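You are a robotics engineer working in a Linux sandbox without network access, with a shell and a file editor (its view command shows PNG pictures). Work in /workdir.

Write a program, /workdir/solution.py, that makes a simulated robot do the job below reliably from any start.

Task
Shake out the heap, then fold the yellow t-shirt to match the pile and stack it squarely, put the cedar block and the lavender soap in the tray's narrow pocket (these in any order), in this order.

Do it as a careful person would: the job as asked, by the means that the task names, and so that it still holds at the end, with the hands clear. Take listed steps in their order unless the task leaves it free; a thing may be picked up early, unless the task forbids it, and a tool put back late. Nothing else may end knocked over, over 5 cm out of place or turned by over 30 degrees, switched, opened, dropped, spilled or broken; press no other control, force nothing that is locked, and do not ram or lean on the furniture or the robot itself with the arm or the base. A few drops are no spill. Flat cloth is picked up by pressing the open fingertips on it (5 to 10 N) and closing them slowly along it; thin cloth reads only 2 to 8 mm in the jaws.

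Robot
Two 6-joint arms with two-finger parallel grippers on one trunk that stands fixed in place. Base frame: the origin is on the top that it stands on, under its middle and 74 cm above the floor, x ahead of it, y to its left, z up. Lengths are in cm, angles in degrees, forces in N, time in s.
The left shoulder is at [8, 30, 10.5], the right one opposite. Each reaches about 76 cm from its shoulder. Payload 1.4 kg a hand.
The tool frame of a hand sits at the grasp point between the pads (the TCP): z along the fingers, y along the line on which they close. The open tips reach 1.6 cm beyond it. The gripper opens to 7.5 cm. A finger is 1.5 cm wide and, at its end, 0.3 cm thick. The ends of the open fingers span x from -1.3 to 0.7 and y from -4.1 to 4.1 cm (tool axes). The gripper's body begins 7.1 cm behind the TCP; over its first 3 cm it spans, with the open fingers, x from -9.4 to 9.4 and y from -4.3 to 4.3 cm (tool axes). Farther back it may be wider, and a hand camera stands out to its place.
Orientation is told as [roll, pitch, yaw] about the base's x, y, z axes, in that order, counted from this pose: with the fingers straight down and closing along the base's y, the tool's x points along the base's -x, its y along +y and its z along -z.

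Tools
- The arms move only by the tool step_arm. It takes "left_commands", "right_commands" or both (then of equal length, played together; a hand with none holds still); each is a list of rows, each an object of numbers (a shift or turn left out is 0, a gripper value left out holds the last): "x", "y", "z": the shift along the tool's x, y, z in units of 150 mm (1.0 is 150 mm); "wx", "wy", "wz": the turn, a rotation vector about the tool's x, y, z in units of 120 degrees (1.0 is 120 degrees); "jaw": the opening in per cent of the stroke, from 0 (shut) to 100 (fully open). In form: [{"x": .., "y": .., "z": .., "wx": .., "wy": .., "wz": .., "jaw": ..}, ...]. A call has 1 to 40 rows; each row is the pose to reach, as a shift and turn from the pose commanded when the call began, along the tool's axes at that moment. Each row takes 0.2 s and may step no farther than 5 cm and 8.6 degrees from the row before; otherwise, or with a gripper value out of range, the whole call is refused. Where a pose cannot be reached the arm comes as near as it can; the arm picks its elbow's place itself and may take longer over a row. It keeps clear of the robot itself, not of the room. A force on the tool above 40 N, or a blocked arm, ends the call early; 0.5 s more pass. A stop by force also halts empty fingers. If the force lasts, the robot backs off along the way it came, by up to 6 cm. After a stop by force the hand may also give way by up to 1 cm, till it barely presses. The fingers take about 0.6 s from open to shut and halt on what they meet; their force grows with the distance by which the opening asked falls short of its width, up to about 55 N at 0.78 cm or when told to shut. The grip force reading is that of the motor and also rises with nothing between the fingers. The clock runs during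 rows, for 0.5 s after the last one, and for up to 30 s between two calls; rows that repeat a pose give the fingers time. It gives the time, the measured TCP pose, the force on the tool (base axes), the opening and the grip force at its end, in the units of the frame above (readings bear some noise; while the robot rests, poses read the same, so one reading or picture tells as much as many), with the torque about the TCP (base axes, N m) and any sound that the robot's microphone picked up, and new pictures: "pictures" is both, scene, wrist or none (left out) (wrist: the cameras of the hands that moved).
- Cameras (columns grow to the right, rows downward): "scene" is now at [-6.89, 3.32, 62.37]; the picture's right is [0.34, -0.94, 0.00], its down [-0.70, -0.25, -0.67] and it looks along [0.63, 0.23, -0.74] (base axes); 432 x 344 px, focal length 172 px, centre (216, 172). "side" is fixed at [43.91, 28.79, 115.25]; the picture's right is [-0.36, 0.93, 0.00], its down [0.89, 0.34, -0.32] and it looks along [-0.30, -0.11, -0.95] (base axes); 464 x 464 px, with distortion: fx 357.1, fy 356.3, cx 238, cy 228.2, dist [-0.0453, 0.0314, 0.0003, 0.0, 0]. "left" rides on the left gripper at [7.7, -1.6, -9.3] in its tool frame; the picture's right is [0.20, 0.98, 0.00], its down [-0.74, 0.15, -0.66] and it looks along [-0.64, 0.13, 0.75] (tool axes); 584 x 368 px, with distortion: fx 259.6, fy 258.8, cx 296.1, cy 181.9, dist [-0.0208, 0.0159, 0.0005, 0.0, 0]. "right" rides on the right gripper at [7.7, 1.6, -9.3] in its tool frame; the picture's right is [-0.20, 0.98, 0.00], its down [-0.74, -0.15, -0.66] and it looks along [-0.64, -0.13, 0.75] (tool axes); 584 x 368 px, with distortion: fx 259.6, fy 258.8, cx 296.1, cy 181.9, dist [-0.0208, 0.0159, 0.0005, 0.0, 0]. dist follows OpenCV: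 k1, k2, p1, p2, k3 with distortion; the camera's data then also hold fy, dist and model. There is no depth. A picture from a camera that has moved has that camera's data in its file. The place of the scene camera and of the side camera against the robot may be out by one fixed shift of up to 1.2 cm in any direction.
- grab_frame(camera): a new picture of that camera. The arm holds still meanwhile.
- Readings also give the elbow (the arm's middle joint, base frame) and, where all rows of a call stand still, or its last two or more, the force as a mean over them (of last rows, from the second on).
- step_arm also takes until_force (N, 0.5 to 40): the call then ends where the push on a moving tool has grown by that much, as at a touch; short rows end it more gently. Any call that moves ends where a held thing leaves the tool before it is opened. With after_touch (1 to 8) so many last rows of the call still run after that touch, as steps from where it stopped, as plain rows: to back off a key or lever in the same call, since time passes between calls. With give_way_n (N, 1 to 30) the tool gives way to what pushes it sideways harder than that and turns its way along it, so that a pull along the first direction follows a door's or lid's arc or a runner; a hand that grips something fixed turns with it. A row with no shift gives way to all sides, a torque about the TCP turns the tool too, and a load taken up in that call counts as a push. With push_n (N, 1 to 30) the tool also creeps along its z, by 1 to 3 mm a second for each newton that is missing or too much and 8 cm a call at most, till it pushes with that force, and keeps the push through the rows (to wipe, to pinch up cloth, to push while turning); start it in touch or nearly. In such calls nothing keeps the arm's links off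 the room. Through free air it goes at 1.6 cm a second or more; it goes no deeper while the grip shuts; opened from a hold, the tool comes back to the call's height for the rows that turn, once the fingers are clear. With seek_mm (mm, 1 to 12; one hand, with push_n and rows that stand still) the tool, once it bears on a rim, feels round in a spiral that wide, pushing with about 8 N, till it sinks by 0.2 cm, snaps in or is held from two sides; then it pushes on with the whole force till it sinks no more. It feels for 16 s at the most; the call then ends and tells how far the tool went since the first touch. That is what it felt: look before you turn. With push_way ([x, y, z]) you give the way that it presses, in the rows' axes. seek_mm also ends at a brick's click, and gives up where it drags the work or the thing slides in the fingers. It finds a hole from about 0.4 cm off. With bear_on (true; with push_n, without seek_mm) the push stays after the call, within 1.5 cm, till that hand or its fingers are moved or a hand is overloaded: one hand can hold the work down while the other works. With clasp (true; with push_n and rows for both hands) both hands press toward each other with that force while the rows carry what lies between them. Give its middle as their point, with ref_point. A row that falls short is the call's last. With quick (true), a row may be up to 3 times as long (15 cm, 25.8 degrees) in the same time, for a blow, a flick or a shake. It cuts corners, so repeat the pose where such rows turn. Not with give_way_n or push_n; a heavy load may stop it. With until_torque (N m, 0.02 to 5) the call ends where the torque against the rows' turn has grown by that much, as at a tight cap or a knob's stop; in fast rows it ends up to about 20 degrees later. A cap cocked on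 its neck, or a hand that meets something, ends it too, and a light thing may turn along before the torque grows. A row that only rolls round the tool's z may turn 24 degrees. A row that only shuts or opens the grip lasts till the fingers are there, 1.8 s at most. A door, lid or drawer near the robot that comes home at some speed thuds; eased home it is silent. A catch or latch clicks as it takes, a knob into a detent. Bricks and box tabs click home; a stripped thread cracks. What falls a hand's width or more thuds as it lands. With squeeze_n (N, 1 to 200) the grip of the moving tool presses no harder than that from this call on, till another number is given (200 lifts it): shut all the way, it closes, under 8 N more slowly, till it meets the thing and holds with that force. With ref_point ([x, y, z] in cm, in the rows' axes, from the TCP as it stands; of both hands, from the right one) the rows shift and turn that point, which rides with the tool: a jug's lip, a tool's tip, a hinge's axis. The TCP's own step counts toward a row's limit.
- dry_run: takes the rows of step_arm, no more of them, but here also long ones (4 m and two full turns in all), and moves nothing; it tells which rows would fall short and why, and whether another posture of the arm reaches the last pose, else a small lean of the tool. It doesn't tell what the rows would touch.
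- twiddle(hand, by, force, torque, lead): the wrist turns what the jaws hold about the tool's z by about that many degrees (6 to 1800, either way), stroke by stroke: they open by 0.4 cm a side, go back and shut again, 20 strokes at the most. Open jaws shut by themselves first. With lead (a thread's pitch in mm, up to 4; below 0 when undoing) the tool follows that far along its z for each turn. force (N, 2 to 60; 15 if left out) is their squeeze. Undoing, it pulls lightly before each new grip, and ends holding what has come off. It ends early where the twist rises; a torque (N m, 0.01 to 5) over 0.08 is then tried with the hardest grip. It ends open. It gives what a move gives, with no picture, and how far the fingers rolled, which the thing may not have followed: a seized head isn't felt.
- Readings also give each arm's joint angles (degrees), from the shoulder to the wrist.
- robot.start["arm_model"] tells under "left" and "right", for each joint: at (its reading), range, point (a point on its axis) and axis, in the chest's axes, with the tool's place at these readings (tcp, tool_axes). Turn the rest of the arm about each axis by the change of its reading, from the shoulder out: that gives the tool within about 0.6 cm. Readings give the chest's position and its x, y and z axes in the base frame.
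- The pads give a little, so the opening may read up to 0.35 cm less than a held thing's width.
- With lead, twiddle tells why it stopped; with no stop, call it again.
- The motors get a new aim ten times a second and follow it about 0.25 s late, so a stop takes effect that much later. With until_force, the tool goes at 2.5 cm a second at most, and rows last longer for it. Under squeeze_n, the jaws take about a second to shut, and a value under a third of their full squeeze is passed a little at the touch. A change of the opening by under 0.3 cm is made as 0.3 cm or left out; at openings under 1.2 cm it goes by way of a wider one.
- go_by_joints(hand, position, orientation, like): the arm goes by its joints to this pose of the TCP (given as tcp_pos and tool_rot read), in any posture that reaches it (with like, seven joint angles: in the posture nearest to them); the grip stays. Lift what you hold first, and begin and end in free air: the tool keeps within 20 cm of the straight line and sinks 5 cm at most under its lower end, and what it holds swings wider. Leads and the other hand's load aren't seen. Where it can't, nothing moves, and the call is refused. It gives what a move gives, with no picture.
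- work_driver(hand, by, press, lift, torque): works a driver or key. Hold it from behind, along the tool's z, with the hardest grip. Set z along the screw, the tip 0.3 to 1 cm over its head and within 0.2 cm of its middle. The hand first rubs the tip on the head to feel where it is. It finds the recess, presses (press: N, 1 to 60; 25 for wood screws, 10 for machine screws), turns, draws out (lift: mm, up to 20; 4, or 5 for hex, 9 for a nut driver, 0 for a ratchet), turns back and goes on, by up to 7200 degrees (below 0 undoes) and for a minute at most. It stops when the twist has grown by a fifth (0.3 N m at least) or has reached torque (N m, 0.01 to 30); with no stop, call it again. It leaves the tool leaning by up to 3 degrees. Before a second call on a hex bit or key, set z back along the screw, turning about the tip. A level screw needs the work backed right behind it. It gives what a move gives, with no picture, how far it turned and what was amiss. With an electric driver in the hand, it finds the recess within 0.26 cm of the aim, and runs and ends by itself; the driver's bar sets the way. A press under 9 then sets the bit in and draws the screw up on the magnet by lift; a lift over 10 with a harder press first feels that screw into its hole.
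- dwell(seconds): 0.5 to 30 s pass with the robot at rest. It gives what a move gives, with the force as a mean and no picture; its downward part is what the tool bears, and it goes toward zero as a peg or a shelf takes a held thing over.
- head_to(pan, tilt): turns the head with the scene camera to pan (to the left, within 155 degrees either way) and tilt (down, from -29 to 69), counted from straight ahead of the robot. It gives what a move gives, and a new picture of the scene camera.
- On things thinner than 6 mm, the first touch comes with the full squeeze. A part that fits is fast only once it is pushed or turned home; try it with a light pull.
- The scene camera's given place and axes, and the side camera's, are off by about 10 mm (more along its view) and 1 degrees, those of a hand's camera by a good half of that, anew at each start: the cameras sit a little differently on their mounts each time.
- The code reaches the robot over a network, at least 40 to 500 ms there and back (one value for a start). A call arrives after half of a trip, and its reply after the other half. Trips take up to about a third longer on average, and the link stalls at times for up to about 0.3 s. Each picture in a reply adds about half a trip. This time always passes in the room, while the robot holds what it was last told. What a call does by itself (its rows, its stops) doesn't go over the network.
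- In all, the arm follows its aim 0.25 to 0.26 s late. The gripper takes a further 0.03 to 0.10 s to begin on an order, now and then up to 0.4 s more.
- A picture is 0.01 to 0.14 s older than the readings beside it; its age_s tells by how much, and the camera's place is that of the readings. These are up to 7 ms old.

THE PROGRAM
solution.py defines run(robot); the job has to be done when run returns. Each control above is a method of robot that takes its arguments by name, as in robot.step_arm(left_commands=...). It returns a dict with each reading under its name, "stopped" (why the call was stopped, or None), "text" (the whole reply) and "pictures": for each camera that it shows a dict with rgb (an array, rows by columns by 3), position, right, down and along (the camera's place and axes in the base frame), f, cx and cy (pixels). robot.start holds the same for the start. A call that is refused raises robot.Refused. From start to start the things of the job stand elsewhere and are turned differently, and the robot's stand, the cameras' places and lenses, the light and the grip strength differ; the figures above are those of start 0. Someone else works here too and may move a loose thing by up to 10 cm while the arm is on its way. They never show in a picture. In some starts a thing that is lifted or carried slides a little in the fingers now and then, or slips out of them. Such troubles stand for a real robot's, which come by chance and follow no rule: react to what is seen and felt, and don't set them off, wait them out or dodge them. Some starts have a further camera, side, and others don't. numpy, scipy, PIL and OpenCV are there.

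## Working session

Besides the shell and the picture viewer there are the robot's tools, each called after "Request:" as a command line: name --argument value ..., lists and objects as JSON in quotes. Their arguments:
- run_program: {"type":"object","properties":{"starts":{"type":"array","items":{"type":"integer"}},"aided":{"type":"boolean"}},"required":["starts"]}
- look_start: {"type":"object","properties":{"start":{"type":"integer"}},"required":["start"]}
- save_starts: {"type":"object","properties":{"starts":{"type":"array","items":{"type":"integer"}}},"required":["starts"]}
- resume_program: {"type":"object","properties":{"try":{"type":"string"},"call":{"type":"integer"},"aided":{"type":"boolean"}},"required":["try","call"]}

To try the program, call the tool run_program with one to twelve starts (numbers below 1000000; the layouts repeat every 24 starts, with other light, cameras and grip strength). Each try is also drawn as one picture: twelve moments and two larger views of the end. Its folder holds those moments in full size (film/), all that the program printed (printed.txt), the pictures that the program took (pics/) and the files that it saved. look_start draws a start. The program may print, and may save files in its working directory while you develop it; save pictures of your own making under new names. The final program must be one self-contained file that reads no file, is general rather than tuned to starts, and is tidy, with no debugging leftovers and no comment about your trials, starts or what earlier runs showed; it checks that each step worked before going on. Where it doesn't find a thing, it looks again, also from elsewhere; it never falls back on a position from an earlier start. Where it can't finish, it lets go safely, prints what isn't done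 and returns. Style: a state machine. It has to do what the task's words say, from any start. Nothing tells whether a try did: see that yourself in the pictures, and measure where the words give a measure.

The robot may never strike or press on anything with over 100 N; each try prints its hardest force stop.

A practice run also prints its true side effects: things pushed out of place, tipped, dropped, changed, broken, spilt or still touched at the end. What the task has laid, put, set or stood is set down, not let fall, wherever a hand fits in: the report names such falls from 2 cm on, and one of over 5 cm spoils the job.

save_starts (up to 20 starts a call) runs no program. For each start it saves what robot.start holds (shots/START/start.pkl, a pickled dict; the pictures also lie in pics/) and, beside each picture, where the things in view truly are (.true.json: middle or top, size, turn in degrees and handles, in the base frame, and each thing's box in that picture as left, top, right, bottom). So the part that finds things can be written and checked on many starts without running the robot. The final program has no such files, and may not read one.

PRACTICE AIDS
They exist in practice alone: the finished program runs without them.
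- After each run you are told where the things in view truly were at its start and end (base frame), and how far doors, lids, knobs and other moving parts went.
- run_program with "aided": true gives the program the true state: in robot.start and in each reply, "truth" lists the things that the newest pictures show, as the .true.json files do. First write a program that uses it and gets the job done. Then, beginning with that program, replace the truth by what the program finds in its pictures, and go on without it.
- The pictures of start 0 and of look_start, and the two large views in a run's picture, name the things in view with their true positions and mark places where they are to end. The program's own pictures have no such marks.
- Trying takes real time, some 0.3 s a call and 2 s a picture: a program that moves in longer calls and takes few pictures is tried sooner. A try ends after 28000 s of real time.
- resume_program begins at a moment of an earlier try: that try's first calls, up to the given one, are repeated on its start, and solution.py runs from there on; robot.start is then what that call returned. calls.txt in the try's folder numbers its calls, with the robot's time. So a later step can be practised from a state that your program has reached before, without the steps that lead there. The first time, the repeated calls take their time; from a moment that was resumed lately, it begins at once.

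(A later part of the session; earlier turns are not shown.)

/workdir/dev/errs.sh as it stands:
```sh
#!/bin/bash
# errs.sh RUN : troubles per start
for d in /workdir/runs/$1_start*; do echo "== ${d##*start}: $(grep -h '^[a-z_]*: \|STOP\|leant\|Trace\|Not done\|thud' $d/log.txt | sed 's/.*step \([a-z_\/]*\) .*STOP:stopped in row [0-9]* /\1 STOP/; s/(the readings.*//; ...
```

Request:
run_program --starts '[530,547,534,533,554,571,532,535,536,539,540,541]' --aided true

```text
start 530: the program ran to its end; ended at 402 s after 190 calls; force stops 0; side effects: none; picture: runs/051_start530/film.png
truly, at the start (base frame, cm): yellow t-shirt middle [13.9, 5.1, 3.2], its own corners (two of the hem, then the upper outer ends) [[21.8, 5.5, 0.1], [14.6, 4.7, 0.1], [9.0, 15.0, 0.1], [19.3, -2.7, 0.1]], the middle of its top edge [5.5, 7.4, 0.5], 20% lying open; cedar block middle [23.2, -14.5, 1.0], turned 89.0 degrees; tray's narrow pocket top [1.3, 63.0, 0.4], turned 90.0 degrees; lavender soap middle [13.6, -18.6, 1.0], turned 63.0 degrees; folded t-shirt middle [18.9, 63.2, 3.6], turned 91.0 degrees; folded t-shirt middle [18.1, 63.1, 1.5], turned 89.0 degrees; drawer tray middle [15.5, 63.0, 1.3], turned 90.0 degrees
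truly, at the end (base frame, cm): yellow t-shirt middle [20.7, 63.2, 5.8], its own corners (two of the hem, then the upper outer ends) [[12.0, 62.5, 5.3], [13.6, 69.3, 5.5], [18.0, 60.1, 6.3], [14.8, 66.9, 6.2]], the middle of its top edge [8.6, 61.9, 4.8], 29% lying open; cedar block middle [0.9, 67.0, 1.5], turned 89.0 degrees; tray's narrow pocket top [1.7, 63.2, 0.4], turned 89.0 degrees; lavender soap middle [0.8, 59.3, 1.5], turned -90.0 degrees

start 547: the program ran to its end; ended at 523 s after 239 calls; force stops 0; side effects: none; picture: runs/051_start547/film.png
truly, at the start (base frame, cm): yellow t-shirt middle [18.6, 9.1, 3.2], its own corners (two of the hem, then the upper outer ends) [[26.3, 11.1, 0.1], [19.3, 8.9, 0.1], [11.8, 17.8, 0.1], [25.5, 2.7, 0.1]], the middle of its top edge [9.9, 9.7, 0.5], 21% lying open; cedar block middle [22.8, -15.7, 1.0], turned 73.0 degrees; tray's narrow pocket top [1.3, 63.0, 0.4], turned 90.0 degrees; lavender soap middle [14.6, -17.6, 1.0], turned 84.0 degrees; folded t-shirt middle [18.9, 63.2, 3.6], turned 91.0 degrees; folded t-shirt middle [18.1, 63.1, 1.5], turned 89.0 degrees; drawer tray middle [15.5, 63.0, 1.3], turned 90.0 degrees
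truly, at the end (base frame, cm): yellow t-shirt middle [21.7, 63.3, 5.9], its own corners (two of the hem, then the upper outer ends) [[14.8, 62.0, 5.7], [13.7, 69.3, 5.7], [18.3, 60.2, 5.8], [15.3, 65.8, 6.1]], the middle of its top edge [10.2, 64.6, 4.8], 29% lying open; cedar block middle [2.3, 69.1, 1.5], turned 86.0 degrees; tray's narrow pocket top [2.9, 65.0, 0.4], turned 86.0 degrees; lavender soap middle [2.2, 61.4, 1.5], turned 86.0 degrees

start 534: the program ran to its end; ended at 386 s after 179 calls; force stops 0; side effects: none; picture: runs/051_start534/film.png
truly, at the start (base frame, cm): yellow t-shirt middle [14.8, 3.4, 3.2], its own corners (two of the hem, then the upper outer ends) [[22.7, 3.4, 0.1], [15.4, 3.0, 0.1], [10.3, 13.5, 0.1], [19.9, -4.6, 0.1]], the middle of its top edge [6.5, 6.1, 0.5], 20% lying open; cedar block middle [26.1, -18.9, 1.0], turned 100.0 degrees; tray's narrow pocket top [8.4, 58.7, 0.4], turned 91.0 degrees; lavender soap middle [18.1, -24.0, 1.0], turned 90.0 degrees; folded t-shirt middle [26.0, 59.1, 3.6], turned 91.0 degrees; folded t-shirt middle [25.2, 58.9, 1.5], turned 90.0 degrees; drawer tray middle [22.6, 58.9, 1.3], turned 91.0 degrees
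truly, at the end (base frame, cm): yellow t-shirt middle [26.9, 59.3, 5.9], its own corners (two of the hem, then the upper outer ends) [[20.4, 56.8, 5.2], [19.9, 66.9, 5.5], [21.8, 63.4, 5.2], [21.0, 61.2, 6.5]], the middle of its top edge [14.6, 58.2, 4.3], 29% lying open; cedar block middle [8.5, 63.1, 1.5], turned -91.0 degrees; tray's narrow pocket top [8.9, 59.2, 0.4], turned 89.0 degrees; lavender soap middle [8.0, 55.3, 1.5], turned 91.0 degrees

start 533: the program ran to its end; ended at 468 s after 192 calls; force stops 0; side effects: none; picture: runs/051_start533/film.png
truly, at the start (base frame, cm): yellow t-shirt middle [22.5, 1.1, 3.2], its own corners (two of the hem, then the upper outer ends) [[30.4, 0.5, 0.1], [23.1, 0.7, 0.1], [18.8, 11.5, 0.1], [26.9, -7.2, 0.1]], the middle of its top edge [14.5, 4.4, 0.5], 21% lying open; cedar block middle [33.6, -22.3, 1.0], turned 118.0 degrees; tray's narrow pocket top [10.7, 58.2, 0.4], turned 91.0 degrees; lavender soap middle [22.1, -19.7, 1.0], turned 118.0 degrees; folded t-shirt middle [28.3, 58.6, 3.6], turned 91.0 degrees; folded t-shirt middle [27.5, 58.4, 1.5], turned 90.0 degrees; drawer tray middle [24.9, 58.4, 1.3], turned 91.0 degrees
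truly, at the end (base frame, cm): yellow t-shirt middle [31.3, 58.2, 6.0], its own corners (two of the hem, then the upper outer ends) [[25.2, 54.7, 5.1], [22.0, 66.5, 5.5], [29.5, 53.5, 6.0], [24.6, 61.4, 5.7]], the middle of its top edge [19.5, 58.5, 4.8], 27% lying open; cedar block middle [12.4, 63.0, 1.5], turned -91.0 degrees; tray's narrow pocket top [12.3, 58.8, 0.4], turned 89.0 degrees; lavender soap middle [12.0, 55.5, 1.5], turned -93.0 degrees

start 554: the program ran to its end; ended at 529 s after 266 calls; force stops 0; side effects: none; picture: runs/051_start554/film.png
truly, at the start (base frame, cm): yellow t-shirt middle [13.9, 5.1, 3.2], its own corners (two of the hem, then the upper outer ends) [[21.8, 5.5, 0.1], [14.6, 4.7, 0.1], [9.0, 15.0, 0.1], [19.3, -2.7, 0.1]], the middle of its top edge [5.5, 7.4, 0.5], 20% lying open; cedar block middle [23.2, -14.5, 1.0], turned 89.0 degrees; tray's narrow pocket top [1.3, 63.0, 0.4], turned 90.0 degrees; lavender soap middle [13.6, -18.6, 1.0], turned 63.0 degrees; folded t-shirt middle [18.9, 63.2, 3.6], turned 91.0 degrees; folded t-shirt middle [18.1, 63.1, 1.5], turned 89.0 degrees; drawer tray middle [15.5, 63.0, 1.3], turned 90.0 degrees
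truly, at the end (base frame, cm): yellow t-shirt middle [21.4, 63.1, 6.0], its own corners (two of the hem, then the upper outer ends) [[15.5, 62.0, 5.5], [17.2, 67.9, 5.6], [16.0, 60.0, 5.8], [15.8, 65.1, 6.4]], the middle of its top edge [8.6, 63.8, 4.3], 30% lying open; cedar block middle [2.2, 67.6, 1.5], turned 88.0 degrees; tray's narrow pocket top [3.0, 63.8, 0.4], turned 88.0 degrees; lavender soap middle [1.9, 60.0, 1.5], turned -92.0 degrees

start 571: the program ran to its end; ended at 552 s after 260 calls; force stops 0; side effects: none; picture: runs/051_start571/film.png
truly, at the start (base frame, cm): yellow t-shirt middle [18.6, 9.1, 3.2], its own corners (two of the hem, then the upper outer ends) [[26.3, 11.1, 0.1], [19.3, 8.9, 0.1], [11.8, 17.8, 0.1], [25.5, 2.7, 0.1]], the middle of its top edge [9.9, 9.7, 0.5], 21% lying open; cedar block middle [22.8, -15.7, 1.0], turned 73.0 degrees; tray's narrow pocket top [1.3, 63.0, 0.4], turned 90.0 degrees; lavender soap middle [14.6, -17.6, 1.0], turned 84.0 degrees; folded t-shirt middle [18.9, 63.2, 3.6], turned 91.0 degrees; folded t-shirt middle [18.1, 63.1, 1.5], turned 89.0 degrees; drawer tray middle [15.5, 63.0, 1.3], turned 90.0 degrees
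truly, at the end (base frame, cm): yellow t-shirt middle [21.2, 63.4, 6.0], its own corners (two of the hem, then the upper outer ends) [[13.4, 61.2, 4.8], [15.1, 70.3, 5.3], [16.3, 60.8, 6.3], [15.3, 66.1, 5.8]], the middle of its top edge [8.7, 63.2, 4.5], 29% lying open; cedar block middle [2.4, 67.7, 1.5], turned 86.0 degrees; tray's narrow pocket top [2.9, 64.3, 0.4], turned 87.0 degrees; lavender soap middle [2.0, 60.1, 1.5], turned -93.0 degrees

start 532: the program ran to its end; ended at 391 s after 170 calls; force stops 0; side effects: none; picture: runs/051_start532/film.png
truly, at the start (base frame, cm): yellow t-shirt middle [24.5, 0.6, 3.2], its own corners (two of the hem, then the upper outer ends) [[31.5, 4.3, 0.1], [25.3, 0.6, 0.1], [15.9, 7.5, 0.1], [32.7, -4.1, 0.1]], the middle of its top edge [16.0, -0.8, 0.5], 21% lying open; cedar block middle [32.2, -18.3, 1.0], turned 82.0 degrees; tray's narrow pocket top [9.9, 58.2, 0.4], turned 90.0 degrees; lavender soap middle [24.0, -23.9, 1.0], turned 102.0 degrees; folded t-shirt middle [27.5, 58.3, 3.6], turned 90.0 degrees; folded t-shirt middle [26.7, 58.2, 1.5], turned 89.0 degrees; drawer tray middle [24.1, 58.1, 1.3], turned 90.0 degrees
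truly, at the end (base frame, cm): yellow t-shirt middle [29.2, 58.6, 5.9], its own corners (two of the hem, then the upper outer ends) [[23.4, 54.6, 5.2], [21.4, 64.6, 5.5], [25.4, 54.0, 6.4], [25.3, 62.7, 6.4]], the middle of its top edge [17.0, 57.7, 4.8], 29% lying open; cedar block middle [9.8, 62.8, 1.5], turned 90.0 degrees; tray's narrow pocket top [10.5, 58.7, 0.4], turned 89.0 degrees; lavender soap middle [9.5, 55.4, 1.5], turned -91.0 degrees

start 535: the program ran to its end; ended at 371 s after 340 calls; force stops 2, the hardest at 40 N; side effects: none; picture: runs/051_start535/film.png
truly, at the start (base frame, cm): yellow t-shirt middle [19.6, 3.9, 3.2], its own corners (two of the hem, then the upper outer ends) [[27.5, 3.1, 0.1], [20.3, 3.5, 0.1], [16.4, 14.5, 0.1], [23.8, -4.6, 0.1]], the middle of its top edge [11.8, 7.6, 0.5], 21% lying open; cedar block middle [34.1, -22.0, 1.0], turned 88.0 degrees; tray's narrow pocket top [11.3, 58.0, 0.4], turned 90.0 degrees; lavender soap middle [20.8, -22.2, 1.0], turned 81.0 degrees; folded t-shirt middle [28.9, 58.2, 3.6], turned 91.0 degrees; folded t-shirt middle [28.1, 58.1, 1.5], turned 89.0 degrees; drawer tray middle [25.5, 58.0, 1.3], turned 90.0 degrees
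truly, at the end (base frame, cm): yellow t-shirt middle [16.0, -7.3, 1.3], its own corners (two of the hem, then the upper outer ends) [[19.5, 16.3, 1.1], [24.0, 6.3, 0.2], [16.5, -23.9, 0.1], [19.5, -5.4, 0.4]], the middle of its top edge [14.3, -21.8, 4.1], 33% lying open; cedar block middle [11.2, 62.1, 1.5], turned 92.0 degrees; tray's narrow pocket top [11.3, 58.0, 0.4], turned 90.0 degrees; lavender soap middle [10.5, 54.5, 1.5], turned 90.0 degrees

start 536: the program ran to its end; ended at 399 s after 170 calls; force stops 0; side effects: none; picture: runs/051_start536/film.png
truly, at the start (base frame, cm): yellow t-shirt middle [35.0, -0.3, 3.2], its own corners (two of the hem, then the upper outer ends) [[43.0, -0.5, 0.1], [35.7, -0.7, 0.1], [31.0, 10.0, 0.1], [39.8, -8.4, 0.1]], the middle of its top edge [26.9, 2.7, 0.5], 20% lying open; cedar block middle [36.6, -24.4, 1.0], turned 73.0 degrees; tray's narrow pocket top [13.3, 53.0, 0.4], turned 90.0 degrees; lavender soap middle [28.6, -26.4, 1.0], turned 76.0 degrees; folded t-shirt middle [30.9, 53.3, 3.6], turned 91.0 degrees; folded t-shirt middle [30.1, 53.1, 1.5], turned 89.0 degrees; drawer tray middle [27.5, 53.1, 1.3], turned 90.0 degrees
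truly, at the end (base frame, cm): yellow t-shirt middle [33.8, 53.2, 5.9], its own corners (two of the hem, then the upper outer ends) [[26.3, 51.7, 5.4], [26.5, 59.5, 5.2], [30.8, 48.2, 6.0], [27.8, 59.2, 6.8]], the middle of its top edge [21.6, 55.1, 4.8], 28% lying open; cedar block middle [14.1, 57.4, 1.5], turned 86.0 degrees; tray's narrow pocket top [14.3, 53.8, 0.4], turned 87.0 degrees; lavender soap middle [13.3, 50.0, 1.5], turned 87.0 degrees

start 539: the program ran to its end; ended at 421 s after 169 calls; force stops 0; side effects: none; picture: runs/051_start539/film.png
truly, at the start (base frame, cm): yellow t-shirt middle [34.6, -2.6, 3.2], its own corners (two of the hem, then the upper outer ends) [[42.2, -0.5, 0.1], [35.3, -2.8, 0.1], [27.7, 6.0, 0.1], [41.6, -8.9, 0.1]], the middle of its top edge [25.9, -2.1, 0.5], 20% lying open; cedar block middle [37.1, -24.0, 1.0], turned 81.0 degrees; tray's narrow pocket top [16.5, 53.6, 0.4], turned 90.0 degrees; lavender soap middle [29.6, -27.1, 1.0], turned 92.0 degrees; folded t-shirt middle [34.0, 54.0, 3.6], turned 91.0 degrees; folded t-shirt middle [33.3, 53.8, 1.5], turned 90.0 degrees; drawer tray middle [30.7, 53.7, 1.3], turned 90.0 degrees
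truly, at the end (base frame, cm): yellow t-shirt middle [35.4, 54.0, 5.9], its own corners (two of the hem, then the upper outer ends) [[26.6, 50.8, 5.2], [26.9, 61.2, 5.4], [32.3, 49.6, 5.8], [32.1, 58.8, 6.8]], the middle of its top edge [23.7, 53.9, 4.8], 27% lying open; cedar block middle [17.0, 57.9, 1.5], turned 89.0 degrees; tray's narrow pocket top [17.2, 53.8, 0.4], turned 90.0 degrees; lavender soap middle [16.6, 50.4, 1.5], turned 90.0 degrees

start 540: the program ran to its end; ended at 376 s after 177 calls; force stops 0; side effects: none; picture: runs/051_start540/film.png
truly, at the start (base frame, cm): yellow t-shirt middle [28.9, -11.4, 3.2], its own corners (two of the hem, then the upper outer ends) [[36.4, -13.8, 0.1], [29.4, -11.9, 0.1], [27.9, -0.4, 0.1], [31.2, -20.5, 0.1]], the middle of its top edge [21.9, -6.2, 0.5], 20% lying open; cedar block middle [39.6, -33.1, 1.0], turned 76.0 degrees; tray's narrow pocket top [15.8, 44.0, 0.4], turned 89.0 degrees; lavender soap middle [28.3, -35.6, 1.0], turned 84.0 degrees; folded t-shirt middle [33.3, 44.0, 3.6], turned 90.0 degrees; folded t-shirt middle [32.6, 43.9, 1.5], turned 88.0 degrees; drawer tray middle [30.0, 43.8, 1.3], turned 89.0 degrees
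truly, at the end (base frame, cm): yellow t-shirt middle [35.0, 43.4, 6.0], its own corners (two of the hem, then the upper outer ends) [[27.8, 39.1, 5.2], [27.1, 50.3, 5.5], [31.7, 40.0, 5.6], [31.0, 48.8, 6.8]], the middle of its top edge [22.6, 44.2, 4.7], 29% lying open; cedar block middle [16.7, 52.0, 1.5], turned 87.0 degrees; tray's narrow pocket top [16.6, 44.0, 0.4], turned 87.0 degrees; lavender soap middle [16.1, 44.7, 1.5], turned 87.0 degrees

start 541: the program ran to its end; ended at 473 s after 216 calls; force stops 0; side effects: none; picture: runs/051_start541/film.png
truly, at the start (base frame, cm): yellow t-shirt middle [30.5, -0.4, 3.2], its own corners (two of the hem, then the upper outer ends) [[37.9, 2.6, 0.1], [31.3, -0.5, 0.1], [22.6, 7.4, 0.1], [38.2, -5.9, 0.1]], the middle of its top edge [21.9, -1.0, 0.5], 21% lying open; cedar block middle [37.9, -25.5, 1.0], turned 116.0 degrees; tray's narrow pocket top [16.3, 53.0, 0.4], turned 90.0 degrees; lavender soap middle [28.1, -23.2, 1.0], turned 97.0 degrees; folded t-shirt middle [33.9, 53.2, 3.6], turned 91.0 degrees; folded t-shirt middle [33.1, 53.1, 1.5], turned 89.0 degrees; drawer tray middle [30.5, 53.0, 1.3], turned 90.0 degrees
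truly, at the end (base frame, cm): yellow t-shirt middle [36.1, 53.5, 6.0], its own corners (two of the hem, then the upper outer ends) [[28.2, 50.8, 5.3], [29.0, 59.4, 5.8], [31.2, 50.8, 5.8], [32.4, 57.3, 7.4]], the middle of its top edge [24.0, 52.9, 4.8], 28% lying open; cedar block middle [17.1, 57.1, 1.5], turned -90.0 degrees; tray's narrow pocket top [17.6, 53.4, 0.4], turned 88.0 degrees; lavender soap middle [17.0, 49.6, 1.5], turned -91.0 degrees
```

```bash
cd /workdir/dev; bash errs.sh 051
```

```text
== 530: 
== 532: 
== 533: clear_area/put/bring STOP(right hand): the held thing left the tool|clear_area: a thing slipped from the right hand|
== 534: 
== 535: spread/carry STOP(left hand): the force on the tool passed its limit at 40 N |spread: a hand fell short of its way|recover STOP(right hand): the force on the tool passed its limit at 40 N |3 take_hem: the fingers caught too little cloth|take_left_sleeve: the fingers caught too little cloth|shake_out: a hand fell short of its way|4 take_right_sleeve: the right hand finds no way to its place|Not done: the shirt is not in its place.|
== 536: 
== 539: 
== 540: 2 stack: the fingers caught too little cloth|
== 541: 2 draw_up: the fingers caught too little cloth|2 stack: the fingers caught too little cloth|
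== 547: draw_up: the fingers caught too little cloth|2 hand_over: the soap is not in view|
== 554: clear_area/put/bring STOP(right hand): the held thing left the tool|clear_area: a thing slipped from the right hand|2 draw_up: the fingers caught too little cloth|hand_over/put/bring STOP(right hand): the held thing left the tool|hand_over: a thing slipped from the right hand|
== 571: 3 draw_up: the fingers caught too little cloth|2 stack: the fingers caught too little cloth|
```

```bash
cd /workdir/dev; cat src/e_job.py
```

```text
cat: src/e_job.py: No such file or directory
```

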